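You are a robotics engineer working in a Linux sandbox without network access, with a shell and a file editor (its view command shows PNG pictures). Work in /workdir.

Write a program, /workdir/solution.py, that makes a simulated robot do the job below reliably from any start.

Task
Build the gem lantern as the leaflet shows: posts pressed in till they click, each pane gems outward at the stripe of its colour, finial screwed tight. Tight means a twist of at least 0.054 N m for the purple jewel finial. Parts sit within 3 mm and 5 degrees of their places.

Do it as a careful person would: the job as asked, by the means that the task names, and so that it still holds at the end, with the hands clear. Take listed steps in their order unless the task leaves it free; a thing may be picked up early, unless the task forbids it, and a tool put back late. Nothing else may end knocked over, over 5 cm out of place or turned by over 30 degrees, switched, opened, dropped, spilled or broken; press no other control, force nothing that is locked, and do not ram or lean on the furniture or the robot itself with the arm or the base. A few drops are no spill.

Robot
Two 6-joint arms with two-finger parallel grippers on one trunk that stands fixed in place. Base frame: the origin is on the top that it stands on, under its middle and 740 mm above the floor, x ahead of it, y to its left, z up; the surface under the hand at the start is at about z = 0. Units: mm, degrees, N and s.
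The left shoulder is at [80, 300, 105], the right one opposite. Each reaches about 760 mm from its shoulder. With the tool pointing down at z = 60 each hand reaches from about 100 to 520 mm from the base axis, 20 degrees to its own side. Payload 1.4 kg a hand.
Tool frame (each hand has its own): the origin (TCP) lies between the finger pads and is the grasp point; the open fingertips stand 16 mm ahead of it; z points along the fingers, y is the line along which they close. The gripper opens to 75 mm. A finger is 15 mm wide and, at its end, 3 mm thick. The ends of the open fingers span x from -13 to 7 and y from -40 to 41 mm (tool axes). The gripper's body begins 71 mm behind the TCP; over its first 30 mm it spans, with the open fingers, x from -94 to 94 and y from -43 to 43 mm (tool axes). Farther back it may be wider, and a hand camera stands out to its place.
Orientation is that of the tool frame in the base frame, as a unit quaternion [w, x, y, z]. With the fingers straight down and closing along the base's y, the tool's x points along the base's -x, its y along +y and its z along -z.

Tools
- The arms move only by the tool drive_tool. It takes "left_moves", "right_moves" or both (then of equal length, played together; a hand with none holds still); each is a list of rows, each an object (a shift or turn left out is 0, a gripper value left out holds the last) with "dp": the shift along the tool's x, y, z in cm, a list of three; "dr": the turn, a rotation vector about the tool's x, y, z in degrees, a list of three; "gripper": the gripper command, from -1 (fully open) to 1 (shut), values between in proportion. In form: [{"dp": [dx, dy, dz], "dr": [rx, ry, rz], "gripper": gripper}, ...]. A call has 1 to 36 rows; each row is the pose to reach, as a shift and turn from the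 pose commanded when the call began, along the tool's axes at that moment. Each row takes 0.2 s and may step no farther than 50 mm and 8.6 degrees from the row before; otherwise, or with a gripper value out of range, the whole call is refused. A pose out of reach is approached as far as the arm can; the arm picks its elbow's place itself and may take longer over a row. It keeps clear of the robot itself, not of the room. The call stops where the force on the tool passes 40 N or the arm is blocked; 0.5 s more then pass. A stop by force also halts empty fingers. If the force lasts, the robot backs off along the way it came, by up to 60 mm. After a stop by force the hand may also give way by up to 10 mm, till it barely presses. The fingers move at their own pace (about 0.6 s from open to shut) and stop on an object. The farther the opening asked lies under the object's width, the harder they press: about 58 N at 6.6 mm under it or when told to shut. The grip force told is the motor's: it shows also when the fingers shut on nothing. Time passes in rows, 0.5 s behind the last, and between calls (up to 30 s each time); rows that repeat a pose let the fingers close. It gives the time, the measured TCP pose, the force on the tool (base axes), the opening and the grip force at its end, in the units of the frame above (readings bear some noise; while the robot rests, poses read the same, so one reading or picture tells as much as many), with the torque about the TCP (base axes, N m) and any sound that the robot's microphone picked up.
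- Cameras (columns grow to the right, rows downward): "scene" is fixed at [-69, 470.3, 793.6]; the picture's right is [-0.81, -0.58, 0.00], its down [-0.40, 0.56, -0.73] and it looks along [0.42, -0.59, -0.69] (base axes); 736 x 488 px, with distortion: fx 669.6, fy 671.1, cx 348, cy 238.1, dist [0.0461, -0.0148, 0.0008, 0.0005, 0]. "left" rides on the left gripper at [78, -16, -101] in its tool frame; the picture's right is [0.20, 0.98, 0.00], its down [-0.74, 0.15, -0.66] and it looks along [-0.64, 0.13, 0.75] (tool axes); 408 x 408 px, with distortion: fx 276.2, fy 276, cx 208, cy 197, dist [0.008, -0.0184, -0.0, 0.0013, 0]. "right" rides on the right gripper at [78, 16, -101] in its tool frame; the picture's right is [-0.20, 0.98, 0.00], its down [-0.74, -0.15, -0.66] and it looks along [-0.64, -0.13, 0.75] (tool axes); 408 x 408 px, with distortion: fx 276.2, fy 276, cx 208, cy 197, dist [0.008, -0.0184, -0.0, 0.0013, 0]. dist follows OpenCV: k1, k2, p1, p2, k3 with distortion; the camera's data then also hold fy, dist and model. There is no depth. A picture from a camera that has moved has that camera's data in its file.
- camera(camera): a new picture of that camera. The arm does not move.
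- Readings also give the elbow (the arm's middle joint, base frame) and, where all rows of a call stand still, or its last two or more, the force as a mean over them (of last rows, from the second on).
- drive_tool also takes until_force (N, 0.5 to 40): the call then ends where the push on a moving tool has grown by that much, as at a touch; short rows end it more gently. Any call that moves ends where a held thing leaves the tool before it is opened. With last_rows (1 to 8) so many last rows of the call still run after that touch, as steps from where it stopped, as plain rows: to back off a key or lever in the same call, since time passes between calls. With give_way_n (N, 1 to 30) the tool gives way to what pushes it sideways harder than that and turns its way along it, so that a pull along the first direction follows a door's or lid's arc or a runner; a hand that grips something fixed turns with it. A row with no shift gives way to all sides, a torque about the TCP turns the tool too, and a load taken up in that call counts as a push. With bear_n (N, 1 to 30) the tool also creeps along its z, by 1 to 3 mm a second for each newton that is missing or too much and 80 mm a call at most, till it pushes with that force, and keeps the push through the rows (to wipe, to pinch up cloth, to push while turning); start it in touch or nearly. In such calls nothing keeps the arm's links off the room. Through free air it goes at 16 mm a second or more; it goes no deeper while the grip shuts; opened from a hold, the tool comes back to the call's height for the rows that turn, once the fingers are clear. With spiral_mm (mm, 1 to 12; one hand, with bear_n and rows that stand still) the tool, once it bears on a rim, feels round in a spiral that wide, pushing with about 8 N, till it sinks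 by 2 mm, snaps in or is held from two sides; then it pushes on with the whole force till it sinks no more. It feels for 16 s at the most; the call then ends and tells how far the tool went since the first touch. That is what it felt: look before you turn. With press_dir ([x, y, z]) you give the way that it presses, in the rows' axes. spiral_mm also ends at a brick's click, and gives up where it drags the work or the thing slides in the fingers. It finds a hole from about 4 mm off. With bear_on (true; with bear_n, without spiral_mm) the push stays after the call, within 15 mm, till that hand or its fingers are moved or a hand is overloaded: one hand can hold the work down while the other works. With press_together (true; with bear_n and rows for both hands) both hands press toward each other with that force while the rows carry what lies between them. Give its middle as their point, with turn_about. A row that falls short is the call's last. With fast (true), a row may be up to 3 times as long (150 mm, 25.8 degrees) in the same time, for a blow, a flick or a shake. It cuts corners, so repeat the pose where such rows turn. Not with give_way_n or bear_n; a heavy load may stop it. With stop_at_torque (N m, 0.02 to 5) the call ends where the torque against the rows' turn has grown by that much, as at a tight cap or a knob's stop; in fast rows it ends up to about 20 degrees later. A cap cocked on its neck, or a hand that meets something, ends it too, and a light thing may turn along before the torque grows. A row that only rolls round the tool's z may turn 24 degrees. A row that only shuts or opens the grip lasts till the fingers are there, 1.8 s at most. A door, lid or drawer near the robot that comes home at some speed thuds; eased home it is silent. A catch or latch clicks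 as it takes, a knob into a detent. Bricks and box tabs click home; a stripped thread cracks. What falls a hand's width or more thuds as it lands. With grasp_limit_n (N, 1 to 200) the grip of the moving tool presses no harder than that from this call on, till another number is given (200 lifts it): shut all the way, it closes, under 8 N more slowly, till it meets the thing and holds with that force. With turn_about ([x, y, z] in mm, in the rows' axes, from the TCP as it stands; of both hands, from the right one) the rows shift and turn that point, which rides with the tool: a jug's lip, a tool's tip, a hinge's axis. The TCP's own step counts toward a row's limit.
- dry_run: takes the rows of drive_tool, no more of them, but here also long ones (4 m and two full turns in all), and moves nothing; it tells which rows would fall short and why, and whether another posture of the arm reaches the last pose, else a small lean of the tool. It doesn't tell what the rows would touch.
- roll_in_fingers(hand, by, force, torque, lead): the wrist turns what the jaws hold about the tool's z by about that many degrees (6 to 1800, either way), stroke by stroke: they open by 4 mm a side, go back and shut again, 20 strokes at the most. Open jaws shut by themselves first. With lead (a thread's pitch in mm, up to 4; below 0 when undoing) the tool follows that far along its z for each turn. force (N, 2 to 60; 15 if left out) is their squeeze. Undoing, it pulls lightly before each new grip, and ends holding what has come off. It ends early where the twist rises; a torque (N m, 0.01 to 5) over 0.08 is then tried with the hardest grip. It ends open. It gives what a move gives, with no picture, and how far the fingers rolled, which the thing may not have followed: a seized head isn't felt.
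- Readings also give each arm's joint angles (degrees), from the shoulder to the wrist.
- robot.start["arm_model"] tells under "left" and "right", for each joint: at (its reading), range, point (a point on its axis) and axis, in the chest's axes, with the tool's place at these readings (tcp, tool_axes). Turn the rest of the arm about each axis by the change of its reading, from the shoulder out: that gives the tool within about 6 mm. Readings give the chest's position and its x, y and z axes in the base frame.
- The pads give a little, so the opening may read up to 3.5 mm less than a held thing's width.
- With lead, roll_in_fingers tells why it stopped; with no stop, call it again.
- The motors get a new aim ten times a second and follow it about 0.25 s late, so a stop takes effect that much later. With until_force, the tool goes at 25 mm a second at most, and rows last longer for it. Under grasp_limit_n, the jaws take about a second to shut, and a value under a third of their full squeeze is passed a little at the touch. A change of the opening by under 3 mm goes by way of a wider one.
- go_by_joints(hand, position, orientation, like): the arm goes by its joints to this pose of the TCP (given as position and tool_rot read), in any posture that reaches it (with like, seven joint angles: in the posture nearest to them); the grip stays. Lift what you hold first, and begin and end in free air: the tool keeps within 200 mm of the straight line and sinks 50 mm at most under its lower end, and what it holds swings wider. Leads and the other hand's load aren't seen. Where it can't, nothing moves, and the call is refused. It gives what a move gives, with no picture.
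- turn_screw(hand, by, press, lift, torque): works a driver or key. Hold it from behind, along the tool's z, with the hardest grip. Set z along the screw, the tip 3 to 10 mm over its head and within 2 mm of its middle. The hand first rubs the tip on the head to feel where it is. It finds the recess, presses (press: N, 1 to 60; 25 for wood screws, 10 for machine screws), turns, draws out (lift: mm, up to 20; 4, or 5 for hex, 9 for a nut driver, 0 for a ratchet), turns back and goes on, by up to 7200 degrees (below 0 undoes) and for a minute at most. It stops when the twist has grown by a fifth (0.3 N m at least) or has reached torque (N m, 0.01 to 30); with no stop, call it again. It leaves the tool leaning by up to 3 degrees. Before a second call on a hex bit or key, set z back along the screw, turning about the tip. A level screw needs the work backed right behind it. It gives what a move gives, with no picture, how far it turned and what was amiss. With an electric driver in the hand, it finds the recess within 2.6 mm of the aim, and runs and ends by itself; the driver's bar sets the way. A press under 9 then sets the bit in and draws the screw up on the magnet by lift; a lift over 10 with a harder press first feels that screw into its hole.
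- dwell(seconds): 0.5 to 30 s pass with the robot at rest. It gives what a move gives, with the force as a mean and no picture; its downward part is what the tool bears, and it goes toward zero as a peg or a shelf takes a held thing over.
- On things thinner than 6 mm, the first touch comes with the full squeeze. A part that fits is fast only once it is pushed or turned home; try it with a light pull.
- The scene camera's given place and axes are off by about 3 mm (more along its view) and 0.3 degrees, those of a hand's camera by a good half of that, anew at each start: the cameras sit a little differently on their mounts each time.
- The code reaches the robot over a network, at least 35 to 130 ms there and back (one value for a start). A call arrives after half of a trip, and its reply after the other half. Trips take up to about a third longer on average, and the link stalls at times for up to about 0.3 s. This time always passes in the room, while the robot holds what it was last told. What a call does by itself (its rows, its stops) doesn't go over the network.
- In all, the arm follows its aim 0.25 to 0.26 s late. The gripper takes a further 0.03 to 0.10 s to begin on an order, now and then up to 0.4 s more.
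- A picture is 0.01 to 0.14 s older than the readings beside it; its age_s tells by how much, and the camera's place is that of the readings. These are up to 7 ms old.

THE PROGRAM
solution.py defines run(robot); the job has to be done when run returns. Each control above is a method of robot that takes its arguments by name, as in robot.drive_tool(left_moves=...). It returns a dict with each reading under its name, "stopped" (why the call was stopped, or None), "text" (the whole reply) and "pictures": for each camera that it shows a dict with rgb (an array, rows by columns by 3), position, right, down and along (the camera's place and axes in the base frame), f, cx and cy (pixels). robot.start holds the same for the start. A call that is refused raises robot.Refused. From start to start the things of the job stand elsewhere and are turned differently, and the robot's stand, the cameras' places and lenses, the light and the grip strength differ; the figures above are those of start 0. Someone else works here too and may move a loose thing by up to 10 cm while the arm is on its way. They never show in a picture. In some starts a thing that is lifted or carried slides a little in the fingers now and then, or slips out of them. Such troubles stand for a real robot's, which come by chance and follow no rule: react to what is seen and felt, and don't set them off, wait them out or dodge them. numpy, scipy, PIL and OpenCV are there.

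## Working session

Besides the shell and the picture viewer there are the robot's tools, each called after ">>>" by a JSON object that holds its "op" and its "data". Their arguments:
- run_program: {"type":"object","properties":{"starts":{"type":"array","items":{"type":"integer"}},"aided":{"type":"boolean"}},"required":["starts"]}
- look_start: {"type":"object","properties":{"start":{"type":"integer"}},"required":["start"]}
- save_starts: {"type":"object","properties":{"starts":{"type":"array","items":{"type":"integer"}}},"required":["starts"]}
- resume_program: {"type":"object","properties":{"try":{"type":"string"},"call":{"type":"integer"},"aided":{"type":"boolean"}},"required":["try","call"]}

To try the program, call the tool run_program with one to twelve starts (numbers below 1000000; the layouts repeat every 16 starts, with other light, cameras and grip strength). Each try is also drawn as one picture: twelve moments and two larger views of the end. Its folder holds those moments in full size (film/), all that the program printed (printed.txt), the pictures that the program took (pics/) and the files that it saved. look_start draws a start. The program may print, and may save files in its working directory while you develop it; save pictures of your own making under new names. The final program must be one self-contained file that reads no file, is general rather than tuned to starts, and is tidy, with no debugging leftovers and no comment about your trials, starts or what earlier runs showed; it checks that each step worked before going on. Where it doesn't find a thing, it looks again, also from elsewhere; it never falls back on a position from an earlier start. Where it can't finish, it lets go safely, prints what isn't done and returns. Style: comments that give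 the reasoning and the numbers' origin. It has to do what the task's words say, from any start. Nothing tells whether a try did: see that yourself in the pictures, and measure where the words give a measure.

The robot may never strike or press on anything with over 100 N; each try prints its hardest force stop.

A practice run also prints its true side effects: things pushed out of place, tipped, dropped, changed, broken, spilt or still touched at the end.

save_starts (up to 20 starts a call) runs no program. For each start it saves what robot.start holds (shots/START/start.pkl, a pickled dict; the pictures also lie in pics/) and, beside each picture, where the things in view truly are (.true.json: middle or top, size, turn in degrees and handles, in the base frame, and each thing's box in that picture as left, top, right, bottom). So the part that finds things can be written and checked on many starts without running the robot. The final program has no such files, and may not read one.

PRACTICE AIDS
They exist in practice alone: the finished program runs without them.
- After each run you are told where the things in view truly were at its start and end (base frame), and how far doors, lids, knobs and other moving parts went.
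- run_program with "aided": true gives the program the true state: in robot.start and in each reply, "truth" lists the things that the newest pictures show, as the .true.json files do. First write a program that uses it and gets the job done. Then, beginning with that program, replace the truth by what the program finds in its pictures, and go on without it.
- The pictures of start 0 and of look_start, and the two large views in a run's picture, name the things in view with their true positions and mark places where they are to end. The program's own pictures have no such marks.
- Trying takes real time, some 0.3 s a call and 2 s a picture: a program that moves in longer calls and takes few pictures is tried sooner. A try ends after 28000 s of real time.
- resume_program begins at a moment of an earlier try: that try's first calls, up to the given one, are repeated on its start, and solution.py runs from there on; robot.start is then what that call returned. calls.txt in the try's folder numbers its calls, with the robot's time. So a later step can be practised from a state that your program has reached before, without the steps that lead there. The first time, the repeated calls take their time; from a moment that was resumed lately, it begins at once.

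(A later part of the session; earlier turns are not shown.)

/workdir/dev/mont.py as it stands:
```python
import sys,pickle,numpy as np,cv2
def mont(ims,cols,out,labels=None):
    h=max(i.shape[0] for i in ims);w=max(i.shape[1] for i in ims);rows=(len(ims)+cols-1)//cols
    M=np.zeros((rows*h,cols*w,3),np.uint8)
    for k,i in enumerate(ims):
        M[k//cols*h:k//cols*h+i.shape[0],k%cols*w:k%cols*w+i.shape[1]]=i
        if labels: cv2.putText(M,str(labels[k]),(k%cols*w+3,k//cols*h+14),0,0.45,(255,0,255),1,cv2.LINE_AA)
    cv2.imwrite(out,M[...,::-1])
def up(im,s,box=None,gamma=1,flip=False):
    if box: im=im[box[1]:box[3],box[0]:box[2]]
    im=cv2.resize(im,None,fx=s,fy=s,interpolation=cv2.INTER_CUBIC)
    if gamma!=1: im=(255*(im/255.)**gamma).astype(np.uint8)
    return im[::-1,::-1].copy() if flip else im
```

>>> {"op": "run_program", "data": {"starts": [1040,1041,1042,1043,1044,1045,1046,1047,1048,1049,1050,1051]}}

```text
start 1040: the program ran to its end; ended at 938 s after 467 calls; force stops 0; side effects: none; picture: runs/063_start1040/film.png
truly, at the start (base frame, mm): battery candle middle [415.0, -174.0, 38.0], turned 106.0 degrees; blue gem pane middle [403.0, 105.0, 58.0], turned -90.0 degrees; yellow gem pane middle [403.0, -15.0, 58.0], turned -90.0 degrees; green gem pane middle [403.0, -395.0, 58.0], turned -90.0 degrees; red gem pane middle [403.0, -515.0, 58.0], turned -90.0 degrees; black lantern roof middle [219.0, -448.0, 40.0], turned -41.0 degrees; grooved corner post middle [260.0, 110.0, 70.0], turned -90.0 degrees; grooved corner post middle [260.0, 60.0, 70.0], turned -90.0 degrees; grooved corner post middle [260.0, 10.0, 70.0], turned -90.0 degrees; grooved corner post middle [260.0, -40.0, 70.0], turned -90.0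 degrees; purple jewel finial middle [236.0, -593.0, 25.0], turned 171.0 degrees; white washing basket middle [415.0, 340.0, 30.0], turned -90.0 degrees; pink t-shirt middle [314.0, 335.0, 36.0], its own corners (two of the hem, then the upper outer ends) [[307.0, 399.0, 5.0], [294.0, 367.0, 6.0], [333.0, 257.0, 5.0], [282.0, 413.0, 6.0]], the middle of its top edge [346.0, 394.0, 37.0], 20% lying open; black lantern plinth middle [310.0, -205.0, 21.0], turned -90.0 degrees; lantern project board middle [345.0, -205.0, 16.0], turned -90.0 degrees; yellow t-shirt middle [558.0, 335.0, 36.0], its own corners (two of the hem, then the upper outer ends) [[551.0, 399.0, 5.0], [538.0, 367.0, 6.0], [577.0, 257.0, 5.0], [526.0, 413.0, 6.0]], the middle of its top edge [590.0, 394.0, 37.0], 20% lying open
truly, at the end (base frame, mm): blue gem pane middle [355.0, -205.0, 82.0], turned 90.0 degrees; red gem pane middle [263.0, -205.0, 82.0], turned -90.0 degrees; black lantern roof middle [309.0, -205.0, 156.0], turned -1.0 degrees; grooved corner post middle [264.0, -160.0, 77.0], turned -180.0 degrees; grooved corner post middle [264.0, -250.0, 77.0], turned 179.0 degrees; purple jewel finial middle [309.0, -205.0, 195.0], turned -97.0 degrees; pink t-shirt middle [314.0, 335.0, 36.0], its own corners (two of the hem, then the upper outer ends) [[307.0, 399.0, 5.0], [294.0, 367.0, 6.0], [333.0, 257.0, 5.0], [282.0, 413.0, 6.0]], the middle of its top edge [346.0, 394.0, 37.0], 20% lying open; black lantern plinth middle [309.0, -205.0, 21.0], turned -90.0 degrees; white washing basket middle [415.0, 340.0, 30.0], turned -90.0 degrees; lantern project board middle [345.0, -205.0, 16.0], turned -90.0 degrees; yellow t-shirt middle [558.0, 335.0, 36.0], its own corners (two of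 the hem, then the upper outer ends) [[551.0, 399.0, 5.0], [538.0, 367.0, 6.0], [577.0, 257.0, 5.0], [526.0, 413.0, 6.0]], the middle of its top edge [590.0, 394.0, 37.0], 20% lying open
The finial bears a twist of 0.18 N m
Done: the lantern is built

start 1041: the program ran to its end; ended at 896 s after 441 calls; force stops 0; side effects: none; picture: runs/063_start1041/film.png
truly, at the start (base frame, mm): battery candle middle [426.0, -183.0, 38.0], turned 34.0 degrees; blue gem pane middle [403.0, 105.0, 58.0], turned -90.0 degrees; yellow gem pane middle [403.0, -15.0, 58.0], turned -90.0 degrees; green gem pane middle [403.0, -395.0, 58.0], turned -90.0 degrees; red gem pane middle [403.0, -515.0, 58.0], turned -90.0 degrees; black lantern roof middle [164.0, -487.0, 37.0], turned -64.0 degrees; grooved corner post middle [260.0, 110.0, 70.0], turned -90.0 degrees; grooved corner post middle [260.0, 60.0, 70.0], turned -90.0 degrees; grooved corner post middle [260.0, 10.0, 70.0], turned -90.0 degrees; grooved corner post middle [260.0, -40.0, 70.0], turned -90.0 degrees; purple jewel finial middle [307.0, -572.0, 25.0], turned 126.0 degrees; white washing basket middle [415.0, 340.0, 30.0], turned -90.0 degrees; pink t-shirt middle [314.0, 335.0, 36.0], its own corners (two of the hem, then the upper outer ends) [[307.0, 399.0, 5.0], [294.0, 367.0, 6.0], [333.0, 257.0, 5.0], [282.0, 413.0, 6.0]], the middle of its top edge [346.0, 394.0, 37.0], 20% lying open; black lantern plinth middle [310.0, -205.0, 21.0], turned -90.0 degrees; lantern project board middle [345.0, -205.0, 16.0], turned -90.0 degrees; yellow t-shirt middle [558.0, 335.0, 36.0], its own corners (two of the hem, then the upper outer ends) [[551.0, 399.0, 5.0], [538.0, 367.0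, 6.0], [577.0, 257.0, 5.0], [526.0, 413.0, 6.0]], the middle of its top edge [590.0, 394.0, 37.0], 20% lying open
truly, at the end (base frame, mm): blue gem pane middle [356.0, -206.0, 82.0], turned 89.0 degrees; red gem pane middle [264.0, -205.0, 82.0], turned -90.0 degrees; black lantern roof middle [310.0, -205.0, 156.0], turned 89.0 degrees; grooved corner post middle [265.0, -160.0, 77.0], turned -179.0 degrees; grooved corner post middle [265.0, -250.0, 77.0], turned -179.0 degrees; purple jewel finial middle [310.0, -205.0, 195.0], turned -80.0 degrees; pink t-shirt middle [314.0, 335.0, 36.0], its own corners (two of the hem, then the upper outer ends) [[307.0, 399.0, 5.0], [294.0, 367.0, 6.0], [333.0, 257.0, 5.0], [282.0, 413.0, 6.0]], the middle of its top edge [346.0, 394.0, 37.0], 20% lying open; black lantern plinth middle [310.0, -205.0, 21.0], turned -90.0 degrees; white washing basket middle [415.0, 340.0, 30.0], turned -90.0 degrees; lantern project board middle [345.0, -205.0, 16.0], turned -90.0 degrees
The finial bears a twist of 0.14 N m
Done: the lantern is built

start 1042: the program ran to its end; ended at 998 s after 488 calls; force stops 0; side effects: none; picture: runs/063_start1042/film.png
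truly, at the start (base frame, mm): battery candle middle [421.0, -270.0, 38.0], turned 31.0 degrees; blue gem pane middle [403.0, 105.0, 58.0], turned -90.0 degrees; yellow gem pane middle [403.0, -15.0, 58.0], turned -90.0 degrees; green gem pane middle [403.0, -395.0, 58.0], turned -90.0 degrees; red gem pane middle [403.0, -515.0, 58.0], turned -90.0 degrees; black lantern roof middle [302.0, -390.0, 40.0], turned -81.0 degrees; grooved corner post middle [260.0, 110.0, 70.0], turned -90.0 degrees; grooved corner post middle [260.0, 60.0, 70.0], turned -90.0 degrees; grooved corner post middle [260.0, 10.0, 70.0], turned -90.0 degrees; grooved corner post middle [260.0, -40.0, 70.0], turned -90.0 degrees; purple jewel finial middle [301.0, -552.0, 25.0], turned -172.0 degrees; white washing basket middle [415.0, 340.0, 30.0], turned -90.0 degrees; pink t-shirt middle [314.0, 335.0, 36.0], its own corners (two of the hem, then the upper outer ends) [[307.0, 399.0, 5.0], [294.0, 367.0, 6.0], [333.0, 257.0, 5.0], [282.0, 413.0, 6.0]], the middle of its top edge [346.0, 394.0, 37.0], 20% lying open; yellow t-shirt middle [558.0, 335.0, 36.0], its own corners (two of the hem, then the upper outer ends) [[551.0, 399.0, 5.0], [538.0, 367.0, 6.0], [577.0, 257.0, 5.0], [526.0, 413.0, 6.0]], the middle of its top edge [590.0, 394.0, 37.0], 20% lying open; black lantern plinth middle [310.0, -205.0, 21.0], turned -90.0 degrees; lantern project board middle [345.0, -205.0, 16.0], turned -90.0 degrees
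truly, at the end (base frame, mm): blue gem pane middle [356.0, -206.0, 82.0], turned 90.0 degrees; red gem pane middle [264.0, -205.0, 82.0], turned -90.0 degrees; black lantern roof middle [310.0, -205.0, 156.0], turned -91.0 degrees; grooved corner post middle [265.0, -160.0, 77.0], turned -1.0 degrees; grooved corner post middle [355.0, -160.0, 77.0], turned -1.0 degrees; grooved corner post middle [265.0, -250.0, 77.0], turned 180.0 degrees; purple jewel finial middle [310.0, -205.0, 195.0], turned -82.0 degrees; pink t-shirt middle [314.0, 335.0, 36.0], its own corners (two of the hem, then the upper outer ends) [[307.0, 399.0, 5.0], [294.0, 367.0, 6.0], [333.0, 257.0, 5.0], [282.0, 413.0, 6.0]], the middle of its top edge [346.0, 394.0, 37.0], 20% lying open; black lantern plinth middle [310.0, -205.0, 21.0], turned -90.0 degrees; white washing basket middle [415.0, 340.0, 30.0], turned -90.0 degrees; lantern project board middle [345.0, -205.0, 16.0], turned -90.0 degrees
Lost the finial; looking for it
The finial bears a twist of 0.17 N m
Done: the lantern is built

start 1043: the program ran to its end; ended at 1098 s after 538 calls; force stops 0; side effects: none; picture: runs/063_start1043/film.png
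truly, at the start (base frame, mm): battery candle middle [198.0, -141.0, 33.0], turned -179.0 degrees; blue gem pane middle [403.0, 205.0, 58.0], turned -90.0 degrees; yellow gem pane middle [403.0, 85.0, 58.0], turned -90.0 degrees; green gem pane middle [403.0, -295.0, 58.0], turned -90.0 degrees; red gem pane middle [403.0, -415.0, 58.0], turned -90.0 degrees; black lantern roof middle [194.0, -317.0, 38.0], turned -13.0 degrees; grooved corner post middle [260.0, 210.0, 70.0], turned -90.0 degrees; grooved corner post middle [260.0, 160.0, 70.0], turned -90.0 degrees; grooved corner post middle [260.0, 110.0, 70.0], turned -90.0 degrees; grooved corner post middle [260.0, 60.0, 70.0], turned -90.0 degrees; purple jewel finial middle [259.0, -582.0, 13.0], turned 2.0 degrees; white washing basket middle [415.0, 440.0, 30.0], turned -90.0 degrees; pink t-shirt middle [314.0, 435.0, 36.0], its own corners (two of the hem, then the upper outer ends) [[307.0, 499.0, 5.0], [294.0, 467.0, 6.0], [333.0, 357.0, 5.0], [282.0, 513.0, 6.0]], the middle of its top edge [346.0, 494.0, 37.0], 20% lying open; yellow t-shirt middle [558.0, 435.0, 36.0], its own corners (two of the hem, then the upper outer ends) [[551.0, 499.0, 5.0], [538.0, 467.0, 6.0], [577.0, 357.0, 5.0], [526.0, 513.0, 6.0]], the middle of its top edge [590.0, 494.0, 37.0], 20% lying open; black lantern plinth middle [310.0, -105.0, 21.0], turned -90.0 degrees; lantern project board middle [345.0, -105.0, 16.0], turned -90.0 degrees
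truly, at the end (base frame, mm): battery candle middle [311.0, -106.0, 54.0], turned -32.0 degrees; blue gem pane middle [356.0, -106.0, 82.0], turned 90.0 degrees; yellow gem pane middle [310.0, -60.0, 82.0], turned 180.0 degrees; red gem pane middle [264.0, -105.0, 82.0], turned -91.0 degrees; black lantern roof middle [310.0, -106.0, 156.0], turned -91.0 degrees; grooved corner post middle [265.0, -61.0, 77.0], turned -179.0 degrees; grooved corner post middle [355.0, -61.0, 77.0], turned -90.0 degrees; grooved corner post middle [265.0, -151.0, 77.0], turned 179.0 degrees; grooved corner post middle [355.0, -151.0, 77.0], turned -1.0 degrees; purple jewel finial middle [310.0, -106.0, 195.0], turned -7.0 degrees; pink t-shirt middle [314.0, 435.0, 36.0], its own corners (two of the hem, then the upper outer ends) [[307.0, 499.0, 5.0], [294.0, 467.0, 6.0], [333.0, 357.0, 5.0], [282.0, 513.0, 6.0]], the middle of its top edge [346.0, 494.0, 37.0], 20% lying open; white washing basket middle [415.0, 440.0, 30.0], turned -90.0 degrees; black lantern plinth middle [310.0, -106.0, 21.0], turned -90.0 degrees
The finial bears a twist of 0.22 N m
Done: the lantern is built

start 1044: the program ran to its end; ended at 893 s after 439 calls; force stops 0; side effects: none; picture: runs/063_start1044/film.png
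truly, at the start (base frame, mm): battery candle middle [334.0, -20.0, 38.0], turned -102.0 degrees; blue gem pane middle [403.0, 405.0, 58.0], turned -90.0 degrees; yellow gem pane middle [403.0, 285.0, 58.0], turned -90.0 degrees; green gem pane middle [403.0, -95.0, 58.0], turned -90.0 degrees; red gem pane middle [403.0, -215.0, 58.0], turned -90.0 degrees; black lantern roof middle [285.0, -150.0, 40.0], turned -90.0 degrees; grooved corner post middle [260.0, 410.0, 70.0], turned -90.0 degrees; grooved corner post middle [260.0, 360.0, 70.0], turned -90.0 degrees; grooved corner post middle [260.0, 310.0, 70.0], turned -90.0 degrees; grooved corner post middle [260.0, 260.0, 70.0], turned -90.0 degrees; purple jewel finial middle [230.0, -269.0, 25.0], turned 161.0 degrees; pink t-shirt middle [314.0, 635.0, 36.0], its own corners (two of the hem, then the upper outer ends) [[307.0, 699.0, 5.0], [294.0, 667.0, 6.0], [333.0, 557.0, 5.0], [282.0, 713.0, 6.0]], the middle of its top edge [346.0, 694.0, 37.0], 20% lying open; white washing basket middle [415.0, 640.0, 30.0], turned -90.0 degrees; yellow t-shirt middle [558.0, 635.0, 36.0], its own corners (two of the hem, then the upper outer ends) [[551.0, 699.0, 5.0], [538.0, 667.0, 6.0], [577.0, 557.0, 5.0], [526.0, 713.0, 6.0]], the middle of its top edge [590.0, 694.0, 37.0], 20% lying open; black lantern plinth middle [310.0, 95.0, 21.0], turned -90.0 degrees; lantern project board middle [345.0, 95.0, 16.0], turned -90.0 degrees
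truly, at the end (base frame, mm): red gem pane middle [264.0, 95.0, 82.0], turned -91.0 degrees; black lantern roof middle [310.0, 95.0, 156.0], turned -91.0 degrees; grooved corner post middle [265.0, 140.0, 77.0], turned -90.0 degrees; grooved corner post middle [265.0, 50.0, 77.0], turned -179.0 degrees; purple jewel finial middle [310.0, 95.0, 195.0], turned -140.0 degrees; pink t-shirt middle [314.0, 635.0, 36.0], its own corners (two of the hem, then the upper outer ends) [[307.0, 699.0, 5.0], [294.0, 667.0, 6.0], [333.0, 557.0, 5.0], [282.0, 713.0, 6.0]], the middle of its top edge [346.0, 694.0, 37.0], 20% lying open; black lantern plinth middle [310.0, 95.0, 21.0], turned -90.0 degrees; lantern project board middle [345.0, 95.0, 16.0], turned -90.0 degrees; white washing basket middle [415.0, 640.0, 30.0], turned -90.0 degrees
Lost the roof; looking for it
The finial bears a twist of 0.22 N m
Done: the lantern is built

start 1045: the program ran to its end; ended at 928 s after 462 calls; force stops 0; side effects: none; picture: runs/063_start1045/film.png
truly, at the start (base frame, mm): battery candle middle [300.0, -109.0, 38.0], turned 178.0 degrees; blue gem pane middle [403.0, 355.0, 58.0], turned -90.0 degrees; yellow gem pane middle [403.0, 235.0, 58.0], turned -90.0 degrees; green gem pane middle [403.0, -145.0, 58.0], turned -90.0 degrees; red gem pane middle [403.0, -265.0, 58.0], turned -90.0 degrees; black lantern roof middle [277.0, -227.0, 40.0], turned 93.0 degrees; grooved corner post middle [260.0, 360.0, 70.0], turned -90.0 degrees; grooved corner post middle [260.0, 310.0, 70.0], turned -90.0 degrees; grooved corner post middle [260.0, 260.0, 70.0], turned -90.0 degrees; grooved corner post middle [260.0, 210.0, 70.0], turned -90.0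 degrees; purple jewel finial middle [314.0, -338.0, 25.0], turned -116.0 degrees; lantern project board middle [345.0, 45.0, 16.0], turned -90.0 degrees; black lantern plinth middle [310.0, 45.0, 21.0], turned -90.0 degrees; white washing basket middle [415.0, 590.0, 30.0], turned -90.0 degrees; pink t-shirt middle [314.0, 585.0, 36.0], its own corners (two of the hem, then the upper outer ends) [[307.0, 649.0, 5.0], [294.0, 617.0, 6.0], [333.0, 507.0, 5.0], [282.0, 663.0, 6.0]], the middle of its top edge [346.0, 644.0, 37.0], 20% lying open; gem lantern leaflet middle [614.0, 45.0, 133.0], turned -86.0 degrees
truly, at the end (base frame, mm): green gem pane middle [309.0, -1.0, 82.0], turned 0.0 degrees; black lantern roof middle [310.0, 45.0, 156.0], turned -1.0 degrees; grooved corner post middle [265.0, 90.0, 77.0], turned -180.0 degrees; grooved corner post middle [265.0, 0.0, 77.0], turned 179.0 degrees; grooved corner post middle [355.0, 0.0, 77.0], turned -90.0 degrees; purple jewel finial middle [310.0, 45.0, 195.0], turned -84.0 degrees; pink t-shirt middle [314.0, 585.0, 36.0], its own corners (two of the hem, then the upper outer ends) [[307.0, 649.0, 5.0], [294.0, 617.0, 6.0], [333.0, 507.0, 5.0], [282.0, 663.0, 6.0]], the middle of its top edge [346.0, 644.0, 37.0], 20% lying open; white washing basket middle [415.0, 590.0, 30.0], turned -90.0 degrees
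Lost the finial; looking for it
The finial bears a twist of 0.13 N m
Done: the lantern is built

start 1046: the program ran to its end; ended at 914 s after 509 calls; force stops 0; side effects: none; picture: runs/063_start1046/film.png
truly, at the start (base frame, mm): battery candle middle [406.0, -172.0, 38.0], turned 97.0 degrees; blue gem pane middle [353.0, 455.0, 58.0], turned -90.0 degrees; yellow gem pane middle [353.0, 335.0, 58.0], turned -90.0 degrees; green gem pane middle [353.0, -45.0, 58.0], turned -90.0 degrees; red gem pane middle [353.0, -165.0, 58.0], turned -90.0 degrees; black lantern roof middle [243.0, -51.0, 40.0], turned -107.0 degrees; grooved corner post middle [210.0, 460.0, 70.0], turned -90.0 degrees; grooved corner post middle [210.0, 410.0, 70.0], turned -90.0 degrees; grooved corner post middle [210.0, 360.0, 70.0], turned -90.0 degrees; grooved corner post middle [210.0, 310.0, 70.0], turned -90.0 degrees; purple jewel finial middle [243.0, -247.0, 25.0], turned -46.0 degrees; pink t-shirt middle [264.0, 685.0, 36.0], its own corners (two of the hem, then the upper outer ends) [[257.0, 749.0, 5.0], [244.0, 717.0, 6.0], [283.0, 607.0, 5.0], [232.0, 763.0, 6.0]], the middle of its top edge [296.0, 744.0, 37.0], 20% lying open; white washing basket middle [365.0, 690.0, 30.0], turned -90.0 degrees; yellow t-shirt middle [508.0, 685.0, 36.0], its own corners (two of the hem, then the upper outer ends) [[501.0, 749.0, 5.0], [488.0, 717.0, 6.0], [527.0, 607.0, 5.0], [476.0, 763.0, 6.0]], the middle of its top edge [540.0, 744.0, 37.0], 20% lying open; black lantern plinth middle [260.0, 145.0, 21.0], turned -90.0 degrees; lantern project board middle [295.0, 145.0, 16.0], turned -90.0 degrees
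truly, at the end (base frame, mm): red gem pane middle [214.0, 146.0, 82.0], turned -91.0 degrees; black lantern roof middle [260.0, 145.0, 156.0], turned -91.0 degrees; grooved corner post middle [215.0, 190.0, 77.0], turned -179.0 degrees; grooved corner post middle [215.0, 100.0, 77.0], turned 180.0 degrees; purple jewel finial middle [260.0, 145.0, 195.0], turned 17.0 degrees; black lantern plinth middle [260.0, 145.0, 21.0], turned -90.0 degrees; lantern project board middle [295.0, 145.0, 16.0], turned -90.0 degrees; pink t-shirt middle [264.0, 685.0, 36.0], its own corners (two of the hem, then the upper outer ends) [[257.0, 749.0, 5.0], [244.0, 717.0, 6.0], [283.0, 607.0, 5.0], [232.0, 763.0, 6.0]], the middle of its top edge [296.0, 744.0, 37.0], 20% lying open
The finial bears a twist of 0.25 N m
Done: the lantern is built

start 1047: the program ran to its end; ended at 957 s after 484 calls; force stops 0; side effects: none; picture: runs/063_start1047/film.png
truly, at the start (base frame, mm): battery candle middle [252.0, -677.0, 29.0], turned 60.0 degrees; blue gem pane middle [403.0, 105.0, 58.0], turned -90.0 degrees; yellow gem pane middle [403.0, -15.0, 58.0], turned -90.0 degrees; green gem pane middle [403.0, -395.0, 58.0], turned -90.0 degrees; red gem pane middle [403.0, -515.0, 58.0], turned -90.0 degrees; black lantern roof middle [196.0, -509.0, 38.0], turned -156.0 degrees; grooved corner post middle [260.0, 110.0, 70.0], turned -90.0 degrees; grooved corner post middle [260.0, 60.0, 70.0], turned -90.0 degrees; grooved corner post middle [260.0, 10.0, 70.0], turned -90.0 degrees; grooved corner post middle [260.0, -40.0, 70.0], turned -90.0 degrees; purple jewel finial middle [311.0, -569.0, 25.0], turned 45.0 degrees; white washing basket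 middle [415.0, 340.0, 30.0], turned -90.0 degrees; pink t-shirt middle [314.0, 335.0, 36.0], its own corners (two of the hem, then the upper outer ends) [[307.0, 399.0, 5.0], [294.0, 367.0, 6.0], [333.0, 257.0, 5.0], [282.0, 413.0, 6.0]], the middle of its top edge [346.0, 394.0, 37.0], 20% lying open; black lantern plinth middle [310.0, -205.0, 21.0], turned -90.0 degrees; lantern project board middle [345.0, -205.0, 16.0], turned -90.0 degrees; yellow t-shirt middle [558.0, 335.0, 36.0], its own corners (two of the hem, then the upper outer ends) [[551.0, 399.0, 5.0], [538.0, 367.0, 6.0], [577.0, 257.0, 5.0], [526.0, 413.0, 6.0]], the middle of its top edge [590.0, 394.0, 37.0], 20% lying open
truly, at the end (base frame, mm): blue gem pane middle [356.0, -205.0, 82.0], turned 90.0 degrees; black lantern roof middle [310.0, -205.0, 156.0], turned -1.0 degrees; grooved corner post middle [265.0, -160.0, 77.0], turned -179.0 degrees; grooved corner post middle [265.0, -250.0, 77.0], turned 179.0 degrees; purple jewel finial middle [310.0, -205.0, 195.0], turned -175.0 degrees; pink t-shirt middle [314.0, 335.0, 36.0], its own corners (two of the hem, then the upper outer ends) [[307.0, 399.0, 5.0], [294.0, 367.0, 6.0], [333.0, 257.0, 5.0], [282.0, 413.0, 6.0]], the middle of its top edge [346.0, 394.0, 37.0], 20% lying open; white washing basket middle [415.0, 340.0, 30.0], turned -90.0 degrees; black lantern plinth middle [310.0, -205.0, 21.0], turned -90.0 degrees; lantern project board middle [345.0, -205.0, 16.0], turned -90.0 degrees; yellow t-shirt middle [558.0, 335.0, 36.0], its own corners (two of the hem, then the upper outer ends) [[551.0, 399.0, 5.0], [538.0, 367.0, 6.0], [577.0, 257.0, 5.0], [526.0, 413.0, 6.0]], the middle of its top edge [590.0, 394.0,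 37.0], 20% lying open
The finial bears a twist of 0.22 N m
Done: the lantern is built

start 1048: the program ran to its end; ended at 928 s after 463 calls; force stops 0; side effects: none; picture: runs/063_start1048/film.png
truly, at the start (base frame, mm): battery candle middle [417.0, -162.0, 38.0], turned -175.0 degrees; blue gem pane middle [403.0, 105.0, 58.0], turned -90.0 degrees; yellow gem pane middle [403.0, -15.0, 58.0], turned -90.0 degrees; green gem pane middle [403.0, -395.0, 58.0], turned -90.0 degrees; red gem pane middle [403.0, -515.0, 58.0], turned -90.0 degrees; black lantern roof middle [189.0, -377.0, 38.0], turned 100.0 degrees; grooved corner post middle [260.0, 110.0, 70.0], turned -90.0 degrees; grooved corner post middle [260.0, 60.0, 70.0], turned -90.0 degrees; grooved corner post middle [260.0, 10.0, 70.0], turned -90.0 degrees; grooved corner post middle [260.0, -40.0, 70.0], turned -90.0 degrees; purple jewel finial middle [189.0, -584.0, 16.0], turned -33.0 degrees; white washing basket middle [415.0, 340.0, 30.0], turned -90.0 degrees; pink t-shirt middle [314.0, 335.0, 36.0], its own corners (two of the hem, then the upper outer ends) [[307.0, 399.0, 5.0], [294.0, 367.0, 6.0], [333.0, 257.0, 5.0], [282.0, 413.0, 6.0]], the middle of its top edge [346.0, 394.0, 37.0], 20% lying open; black lantern plinth middle [310.0, -205.0, 21.0], turned -90.0 degrees; lantern project board middle [345.0, -205.0, 16.0], turned -90.0 degrees; yellow t-shirt middle [558.0, 335.0, 36.0], its own corners (two of the hem, then the upper outer ends) [[551.0, 399.0, 5.0], [538.0, 367.0, 6.0], [577.0, 257.0, 5.0], [526.0, 413.0, 6.0]], the middle of its top edge [590.0, 394.0, 37.0], 20% lying open
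truly, at the end (base frame, mm): blue gem pane middle [356.0, -205.0, 82.0], turned 90.0 degrees; red gem pane middle [264.0, -204.0, 82.0], turned -90.0 degrees; black lantern roof middle [310.0, -205.0, 156.0], turned 179.0 degrees; grooved corner post middle [265.0, -160.0, 77.0], turned -180.0 degrees; grooved corner post middle [265.0, -250.0, 77.0], turned 180.0 degrees; purple jewel finial middle [310.0, -205.0, 195.0], turned 24.0 degrees; pink t-shirt middle [314.0, 335.0, 36.0], its own corners (two of the hem, then the upper outer ends) [[307.0, 399.0, 5.0], [294.0, 367.0, 6.0], [333.0, 257.0, 5.0], [282.0, 413.0, 6.0]], the middle of its top edge [346.0, 394.0, 37.0], 20% lying open; white washing basket middle [415.0, 340.0, 30.0], turned -90.0 degrees; black lantern plinth middle [310.0, -205.0, 21.0], turned -90.0 degrees; lantern project board middle [345.0, -205.0, 16.0], turned -90.0 degrees; yellow t-shirt middle [558.0, 335.0, 36.0], its own corners (two of the hem, then the upper outer ends) [[551.0, 399.0, 5.0], [538.0, 367.0, 6.0], [577.0, 257.0, 5.0], [526.0, 413.0, 6.0]], the middle of its top edge [590.0, 394.0, 37.0], 20% lying open
The finial bears a twist of 0.18 N m
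Done: the lantern is built

start 1049: the program ran to its end; ended at 1044 s after 517 calls; force stops 0; side effects: none; picture: runs/063_start1049/film.png
truly, at the start (base frame, mm): battery candle middle [468.0, -86.0, 38.0], turned 178.0 degrees; blue gem pane middle [403.0, 105.0, 58.0], turned -90.0 degrees; yellow gem pane middle [403.0, -15.0, 58.0], turned -90.0 degrees; green gem pane middle [403.0, -395.0, 58.0], turned -90.0 degrees; red gem pane middle [403.0, -515.0, 58.0], turned -90.0 degrees; black lantern roof middle [233.0, -427.0, 40.0], turned 45.0 degrees; grooved corner post middle [260.0, 110.0, 70.0], turned -90.0 degrees; grooved corner post middle [260.0, 60.0, 70.0], turned -90.0 degrees; grooved corner post middle [260.0, 10.0, 70.0], turned -90.0 degrees; grooved corner post middle [260.0, -40.0, 70.0], turned -90.0 degrees; purple jewel finial middle [297.0, -644.0, 16.0], turned 155.0 degrees; white washing basket middle [415.0, 340.0, 30.0], turned -90.0 degrees; pink t-shirt middle [314.0, 335.0, 36.0], its own corners (two of the hem, then the upper outer ends) [[307.0, 399.0, 5.0], [294.0, 367.0, 6.0], [333.0, 257.0, 5.0], [282.0, 413.0, 6.0]], the middle of its top edge [346.0, 394.0, 37.0], 20% lying open; black lantern plinth middle [310.0, -205.0, 21.0], turned -90.0 degrees; lantern project board middle [345.0, -205.0, 16.0], turned -90.0 degrees; yellow t-shirt middle [558.0, 335.0, 36.0], its own corners (two of the hem, then the upper outer ends) [[551.0, 399.0, 5.0], [538.0, 367.0, 6.0], [577.0, 257.0, 5.0], [526.0, 413.0, 6.0]], the middle of its top edge [590.0, 394.0, 37.0], 20% lying open
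truly, at the end (base frame, mm): blue gem pane middle [356.0, -205.0, 82.0], turned 90.0 degrees; red gem pane middle [264.0, -205.0, 82.0], turned -91.0 degrees; black lantern roof middle [310.0, -205.0, 156.0], turned 89.0 degrees; grooved corner post middle [265.0, -160.0, 77.0], turned 180.0 degrees; grooved corner post middle [355.0, -160.0, 77.0], turned 180.0 degrees; grooved corner post middle [265.0, -250.0, 77.0], turned 180.0 degrees; purple jewel finial middle [310.0, -205.0, 195.0], turned -142.0 degrees; pink t-shirt middle [314.0, 335.0, 36.0], its own corners (two of the hem, then the upper outer ends) [[307.0, 399.0, 5.0], [294.0, 367.0, 6.0], [333.0, 257.0, 5.0], [282.0, 413.0, 6.0]], the middle of its top edge [346.0, 394.0, 37.0], 20% lying open; black lantern plinth middle [310.0, -205.0, 21.0], turned -90.0 degrees; white washing basket middle [415.0, 340.0, 30.0], turned -90.0 degrees; lantern project board middle [345.0, -205.0, 16.0], turned -90.0 degrees
Lost the roof; looking for it
The finial bears a twist of 0.15 N m
Done: the lantern is built

start 1050: the program ran to its end; ended at 1053 s after 520 calls; force stops 0; side effects: none; picture: runs/063_start1050/film.png
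truly, at the start (base frame, mm): battery candle middle [438.0, -303.0, 38.0], turned 157.0 degrees; blue gem pane middle [403.0, 105.0, 58.0], turned -90.0 degrees; yellow gem pane middle [403.0, -15.0, 58.0], turned -90.0 degrees; green gem pane middle [403.0, -395.0, 58.0], turned -90.0 degrees; red gem pane middle [403.0, -515.0, 58.0], turned -90.0 degrees; black lantern roof middle [198.0, -379.0, 38.0], turned -163.0 degrees; grooved corner post middle [260.0, 110.0, 70.0], turned -90.0 degrees; grooved corner post middle [260.0, 60.0, 70.0], turned -90.0 degrees; grooved corner post middle [260.0, 10.0, 70.0], turned -90.0 degrees; grooved corner post middle [260.0, -40.0, 70.0], turned -90.0 degrees; purple jewel finial middle [292.0, -683.0, 13.0], turned -7.0 degrees; white washing basket middle [415.0, 340.0, 30.0], turned -90.0 degrees; pink t-shirt middle [314.0, 335.0, 36.0], its own corners (two of the hem, then the upper outer ends) [[307.0, 399.0, 5.0], [294.0, 367.0, 6.0], [333.0, 257.0, 5.0], [282.0, 413.0, 6.0]], the middle of its top edge [346.0, 394.0, 37.0], 20% lying open; black lantern plinth middle [310.0, -205.0, 21.0], turned -90.0 degrees; lantern project board middle [345.0, -205.0, 16.0], turned -90.0 degrees; yellow t-shirt middle [558.0, 335.0, 36.0], its own corners (two of the hem, then the upper outer ends) [[551.0, 399.0, 5.0], [538.0, 367.0, 6.0], [577.0, 257.0, 5.0], [526.0, 413.0, 6.0]], the middle of its top edge [590.0, 394.0, 37.0], 20% lying open
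truly, at the end (base frame, mm): blue gem pane middle [356.0, -205.0, 82.0], turned 90.0 degrees; yellow gem pane middle [310.0, -159.0, 82.0], turned 180.0 degrees; red gem pane middle [264.0, -205.0, 82.0], turned -90.0 degrees; black lantern roof middle [310.0, -205.0, 156.0], turned 180.0 degrees; grooved corner post middle [265.0, -160.0, 77.0], turned 180.0 degrees; grooved corner post middle [355.0, -160.0, 77.0], turned -180.0 degrees; grooved corner post middle [265.0, -250.0, 77.0], turned 180.0 degrees; purple jewel finial middle [310.0, -205.0, 195.0], turned -69.0 degrees; pink t-shirt middle [314.0, 335.0, 36.0], its own corners (two of the hem, then the upper outer ends) [[307.0, 399.0, 5.0], [294.0, 367.0, 6.0], [333.0, 257.0, 5.0], [282.0, 413.0, 6.0]], the middle of its top edge [346.0, 394.0, 37.0], 20% lying open; white washing basket middle [415.0, 340.0, 30.0], turned -90.0 degrees; black lantern plinth middle [310.0, -205.0, 21.0], turned -90.0 degrees; lantern project board middle [345.0, -205.0, 16.0], turned -90.0 degrees; yellow t-shirt middle [558.0, 335.0, 36.0], its own corners (two of the hem, then the upper outer ends) [[551.0, 399.0, 5.0], [538.0, 367.0, 6.0], [577.0, 257.0, 5.0], [526.0, 413.0, 6.0]], the middle of its top edge [590.0, 394.0, 37.0], 20% lying open
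The finial bears a twist of 0.15 N m
Done: the lantern is built

start 1051: the program ran to its end; ended at 948 s after 475 calls; force stops 0; side effects: none; picture: runs/063_start1051/film.png
truly, at the start (base frame, mm): battery candle middle [169.0, -528.0, 19.0], turned 93.0 degrees; blue gem pane middle [403.0, 105.0, 58.0], turned -90.0 degrees; yellow gem pane middle [403.0, -15.0, 58.0], turned -90.0 degrees; green gem pane middle [403.0, -395.0, 58.0], turned -90.0 degrees; red gem pane middle [403.0, -515.0, 58.0], turned -90.0 degrees; black lantern roof middle [499.0, -504.0, 38.0], turned 162.0 degrees; grooved corner post middle [260.0, 110.0, 70.0], turned -90.0 degrees; grooved corner post middle [260.0, 60.0, 70.0], turned -90.0 degrees; grooved corner post middle [260.0, 10.0, 70.0], turned -90.0 degrees; grooved corner post middle [260.0, -40.0, 70.0], turned -90.0 degrees; white washing basket middle [415.0, 340.0, 30.0], turned -90.0 degrees; pink t-shirt middle [314.0, 335.0, 36.0], its own corners (two of the hem, then the upper outer ends) [[307.0, 399.0, 5.0], [294.0, 367.0, 6.0], [333.0, 257.0, 5.0], [282.0, 413.0, 6.0]], the middle of its top edge [346.0, 394.0, 37.0], 20% lying open; black lantern plinth middle [310.0, -205.0, 21.0], turned -90.0 degrees; lantern project board middle [345.0, -205.0, 16.0], turned -90.0 degrees; yellow t-shirt middle [558.0, 335.0, 36.0], its own corners (two of the hem, then the upper outer ends) [[551.0, 399.0, 5.0], [538.0, 367.0, 6.0], [577.0, 257.0, 5.0], [526.0, 413.0, 6.0]], the middle of its top edge [590.0, 394.0, 37.0], 20% lying open; gem lantern leaflet middle [652.0, -172.0, 133.0], turned -89.0 degrees
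truly, at the end (base frame, mm): blue gem pane middle [356.0, -206.0, 82.0], turned 90.0 degrees; yellow gem pane middle [310.0, -159.0, 82.0], turned 179.0 degrees; red gem pane middle [264.0, -205.0, 82.0], turned -90.0 degrees; black lantern roof middle [310.0, -205.0, 156.0], turned 179.0 degrees; grooved corner post middle [265.0, -160.0, 77.0], turned 180.0 degrees; grooved corner post middle [355.0, -160.0, 77.0], turned -1.0 degrees; grooved corner post middle [264.0, -250.0, 77.0], turned 179.0 degrees; purple jewel finial middle [310.0, -205.0, 195.0], turned -53.0 degrees; pink t-shirt middle [314.0, 335.0, 36.0], its own corners (two of the hem, then the upper outer ends) [[307.0, 399.0, 5.0], [294.0, 367.0, 6.0], [333.0, 257.0, 5.0], [282.0, 413.0, 6.0]], the middle of its top edge [346.0, 394.0, 37.0], 20% lying open; black lantern plinth middle [310.0, -205.0, 21.0], turned -90.0 degrees; white washing basket middle [415.0, 340.0, 30.0], turned -90.0 degrees; lantern project board middle [345.0, -205.0, 16.0], turned -90.0 degrees; yellow t-shirt middle [558.0, 335.0, 36.0], its own corners (two of the hem, then the upper outer ends) [[551.0, 399.0, 5.0], [538.0, 367.0, 6.0], [577.0, 257.0, 5.0], [526.0, 413.0, 6.0]], the middle of its top edge [590.0, 394.0, 37.0], 20% lying open
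The finial bears a twist of 0.16 N m
Done: the lantern is built
```

```bash
cd /workdir; md5sum solution.py tmp/solution_063.py; wc solution.py; cd dev; cat t74.py; python3 t74.py '063_*'; ls ../runs | grep 063_
```

```text
859d015bce53554026ada57205db2aa8  solution.py
859d015bce53554026ada57205db2aa8  tmp/solution_063.py
  2456  14418 118995 solution.py
"""for unaided tries: the hand's picture after the last pane, and the scene's next one"""
import json,glob,sys,numpy as np
from PIL import Image
from mont import mont
PL={3:(310,-105),14:(310,-105),13:(310,-55),5:(310,45),12:(310,45),4:(310,95),6:(260,145)}
def proj(j,p):
    d=np.array(p)-j['position'];z=d@j['along'];return np.array([j['cx']+j['f']*(d@j['right'])/z,j['cy']+j['f']*(d@j['down'])/z]),j['f']/z
ims=[];lab=[]
for d in sorted(glob.glob('/workdir/runs/'+sys.argv[1])):
    s=int(d.split('start')[1]);O=PL.get(s%16,(310,-205))
    fs=sorted(glob.glob(d+'/pics/*.png'),key=lambda g:int(g.split('/')[-1].split('_')[0]))
    J=[json.load(open(f[:-3]+'json')) if 'scene' not in f or '/000_' in f else None for f in fs];S=[j for f,j in zip(fs,J) if '000_scene' in f][0]
    def tcp(j): return np.array(j['position'])+127*np.array(j['along'])-[*O,0]
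    hand=[i for i,f in enumerate(fs) if 'scene' not in f]
    # the last pick at a holder of the red or green pane, then the last picture at the lantern before the hand leaves it
    last=max(i for i in hand if min(np.hypot(tcp(J[i])[0]-95,(tcp(J[i])[1]-y)/2) for y in(-190,-310))<22 and 45<tcp(J[i])[2]<115)
    i=last
    for k in hand:
        if k>last:
            if np.abs(tcp(J[k])[:2]).max()>90: break
            i=k
    ims.append(np.array(Image.open(fs[i]).convert('RGB').rotate(180).resize((300,300),Image.LANCZOS)));lab.append(f'{s} {fs[i].split("/")[-1][:-4]}')
    f=next(f for f in fs[i:] if 'scene' in f);c,k=proj(S,[*O,90]);r=120*k
    ims.append(np.array(Image.open(f).convert('RGB').crop((c[0]-r,c[1]-r,c[0]+r,c[1]+r)).resize((300,300),Image.LANCZOS)));lab.append('')
mont([(255*(i/255)**.75).astype(np.uint8) for i in ims],6,'/workdir/tmp/a.png',lab)
063_start1040
063_start1041
063_start1042
063_start1043
063_start1044
063_start1045
063_start1046
063_start1047
063_start1048
063_start1049
063_start1050
063_start1051
```

```bash
cd /workdir; for s in 1042 1045 1044 1049; do echo == $s; cat runs/063_start$s/printed.txt; wc -l runs/063_start$s/calls.txt; done; cat dev/t90.py
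```

```text
== 1042
Lost the finial; looking for it
The finial bears a twist of 0.17 N m
Done: the lantern is built
488 runs/063_start1042/calls.txt
== 1045
Lost the finial; looking for it
The finial bears a twist of 0.13 N m
Done: the lantern is built
462 runs/063_start1045/calls.txt
== 1044
Lost the roof; looking for it
The finial bears a twist of 0.22 N m
Done: the lantern is built
439 runs/063_start1044/calls.txt
== 1049
Lost the roof; looking for it
The finial bears a twist of 0.15 N m
Done: the lantern is built
517 runs/063_start1049/calls.txt
import glob,sys,numpy as np
from PIL import Image
from mont import mont
d='/workdir/runs/'+sys.argv[1]+'/pics/'
fs=[f for f in sorted(glob.glob(d+'*.png'),key=lambda g:int(g.split('/')[-1].split('_')[0])) if int(sys.argv[2])<=int(f.split('/')[-1].split('_')[0])<=int(sys.argv[3]) and 'scene' not in f]
mont([np.array(Image.open(f).convert('RGB').rotate(180)) for f in fs],4,'/workdir/tmp/b.png',[f.split('/')[-1] for f in fs])
```

View /workdir/tmp/a.png

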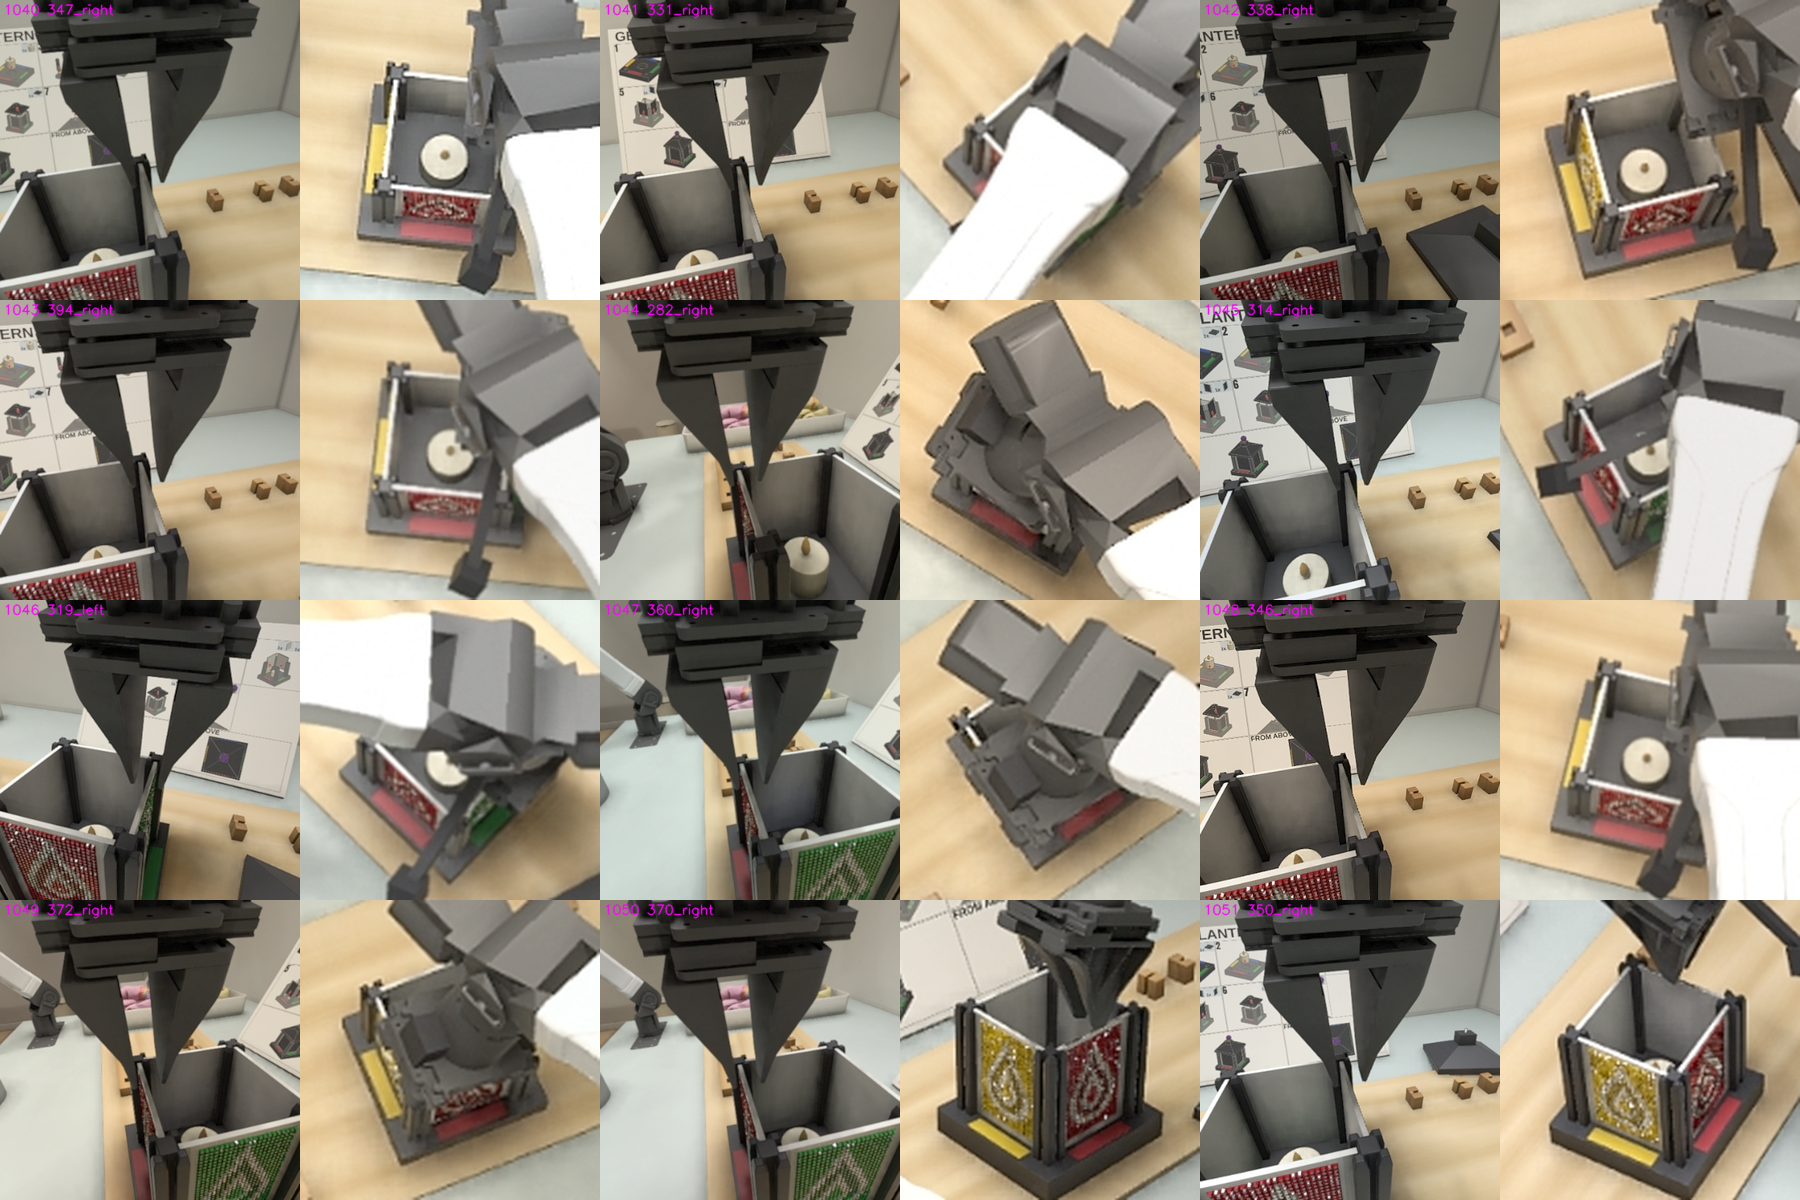

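```bash
cd /workdir; grep -n "Lost the" solution.py; ls runs/063_start1042; head -5 runs/063_start1042/calls.txt; cat dev/t75.py
```

```text
calls.txt
film
film.png
pics
printed.txt
solution.py
1 5.5 s drive_tool
2 9.1 s drive_tool
3 9.1 s camera
4 11.8 s drive_tool
5 14.4 s drive_tool
import json,glob,sys,numpy as np
for s in sys.argv[1:]:
    d=f'/workdir/runs/{s}'
    fs=sorted(glob.glob(d+'/pics/*.png'),key=lambda g:int(g.split('/')[-1].split('_')[0]))
    print('==',s,len(fs))
    out=[]
    for f in fs[58:85]:
        n=f.split('/')[-1][:-4]
        if 'scene' in f: out.append(n[:5]);continue
        j=json.load(open(f[:-3]+'json'));t=np.array(j['position'])+127*np.array(j['along'])
        out.append(f"{n[:5]}({t[0]:.0f},{t[1]:.0f},{t[2]:.0f})")
    print(' '.join(out))
```

```bash
cd /workdir; grep -n "looking for it" -B30 -A25 solution.py | head -150; grep -n "raise Lost" -B4 solution.py | head -120
```

```text
2370-        for step in (("yellow", "blue"), ("red", "green")):
2371-            for colour in min(itertools.permutations(step), key=self.effort):
2372-                self.install(world.panes[colour], slot(world, colour))
2373-        on_posts = Spot(world.plinth, shift(0, 0, POST_HEIGHT - TRAY_DEPTH), TRAY_DEPTH)
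2374-        self.install(world.roof, on_posts)
2375-        self.install(world.finial, Spot(world.roof, shift(0, 0, KNOB_TOP), STUD, 60))
2376-        world.roof.built = False  # it lies loose, so screwing may have shifted it
2377-        self.install(world.roof, on_posts)
2378-
2379-    def effort(self, colours):
2380-        """The cost of putting two panes in, one after the other."""
2381-        world = self.world
2382-        first, second = (world.panes[colour] for colour in colours)
2383-        goal, kept = slot(world, colours[0]), (first.base, first.anchor)
2384-        plans = [plan(world, first, goal)]
2385-        first.base, first.anchor = goal.base, goal.pose
2386-        plans.append(plan(world, second, slot(world, colours[1])))
2387-        first.base, first.anchor = kept
2388-        return sum(sum(move.cost + REGRASP for move in moves) or 99 for moves in plans)
2389-
2390-    def install(self, part, goal):
2391-        """Gets a part into its place, starting anew from wherever it is after each mishap."""
2392-        failures = 0
2393-        for _ in range(14):
2394-            if part.built:
2395-                return
2396-            try:
2397-                self.scout.check_loose_parts(part)
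2398-                part.built = self.advance(part, goal)
2399-            except Lost as lost:
2400:                print(f"{lost}; looking for it".capitalize())
2401-            except Stuck as stuck:
2402-                print(str(stuck).capitalize())
2403-                failures += 1
2404-                if failures == 4:
2405-                    raise
2406-        raise Stuck(f"the {part.name} doesn't stay in its place")
2407-
2408-    def advance(self, part, goal):
2409-        """Makes a part's next move; tells whether that finished it."""
2410-        world = self.world
2411-        lies_loose = part.kind not in ("post", "finial")
2412-        if lies_loose and misfit(world, part, goal) < 3 and self.check_seat(part, goal):
2413-            return True
2414-        if not (part.fast and part.base):
2415-            moves = plan(world, part, goal)
2416-            if not moves:
2417-                raise Stuck(f"neither hand can take the {part.name} to its place")
2418-            part.fast = False
2419-            try:
2420-                self.arms[OTHER[moves[0].hand]].park()
2421-                Transfer(world, self.arms[moves[0].hand], part, moves[0]).run()
2422-            except Stuck:
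2423-                part.failed.append(moves[0])
2424-                raise
2425-            if len(moves) > 1:
1049-        self.world.moved(self.hand, touching)
1050-        if stopped or not touching:
1051-            self.relax()
1052-        if self.load() and self.width() < self.load().grip.width * 0.6:
1053:            raise Lost(self.load())
--
1913-
1914-    def sight(self):
1915-        """The resting part's pose in a new picture; it is lost if its edges don't show."""
1916-        if self.world.misses(self.arm.hand, self.part, 0.5):
1917:            raise Lost(self.part)
--
2182-            else:
2183-                self.seat()
2184-        except Stuck:
2185-            self.arm.set_down()
2186:            raise Lost(self.part) from None
--
2263-
2264-    def sight(self):
2265-        if (self.world.misses(self.arm.hand, self.finial, 0.4)
2266-                or norm((at(self.world.pose(self.finial)) - at(self.seat()))[:2]) > 4):
2267:            raise Lost(self.finial)
--
2288-        stopped = self.arm.drive(self.arm.rows_to(aims[0], 6) + aims[1:] + aims[-1:], touching=True,
2289-                                 stop_at_torque=0.13)
2290-        resisted = bool(stopped) or self.twist() > 0.15
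2291-        if self.arm.width() < GRIPS["finial"].width - 6:
2292:            raise Lost(self.finial)
--
2433-        world = self.world
2434-        pose, seen = world.place(goal), spot_of(world, part)
2435-        if misfit(world, part, goal) > 1 and not self.scout.confirm(part, pose, goal.base):
2436-            part.hint = seen
2437:            raise Lost(part)
```

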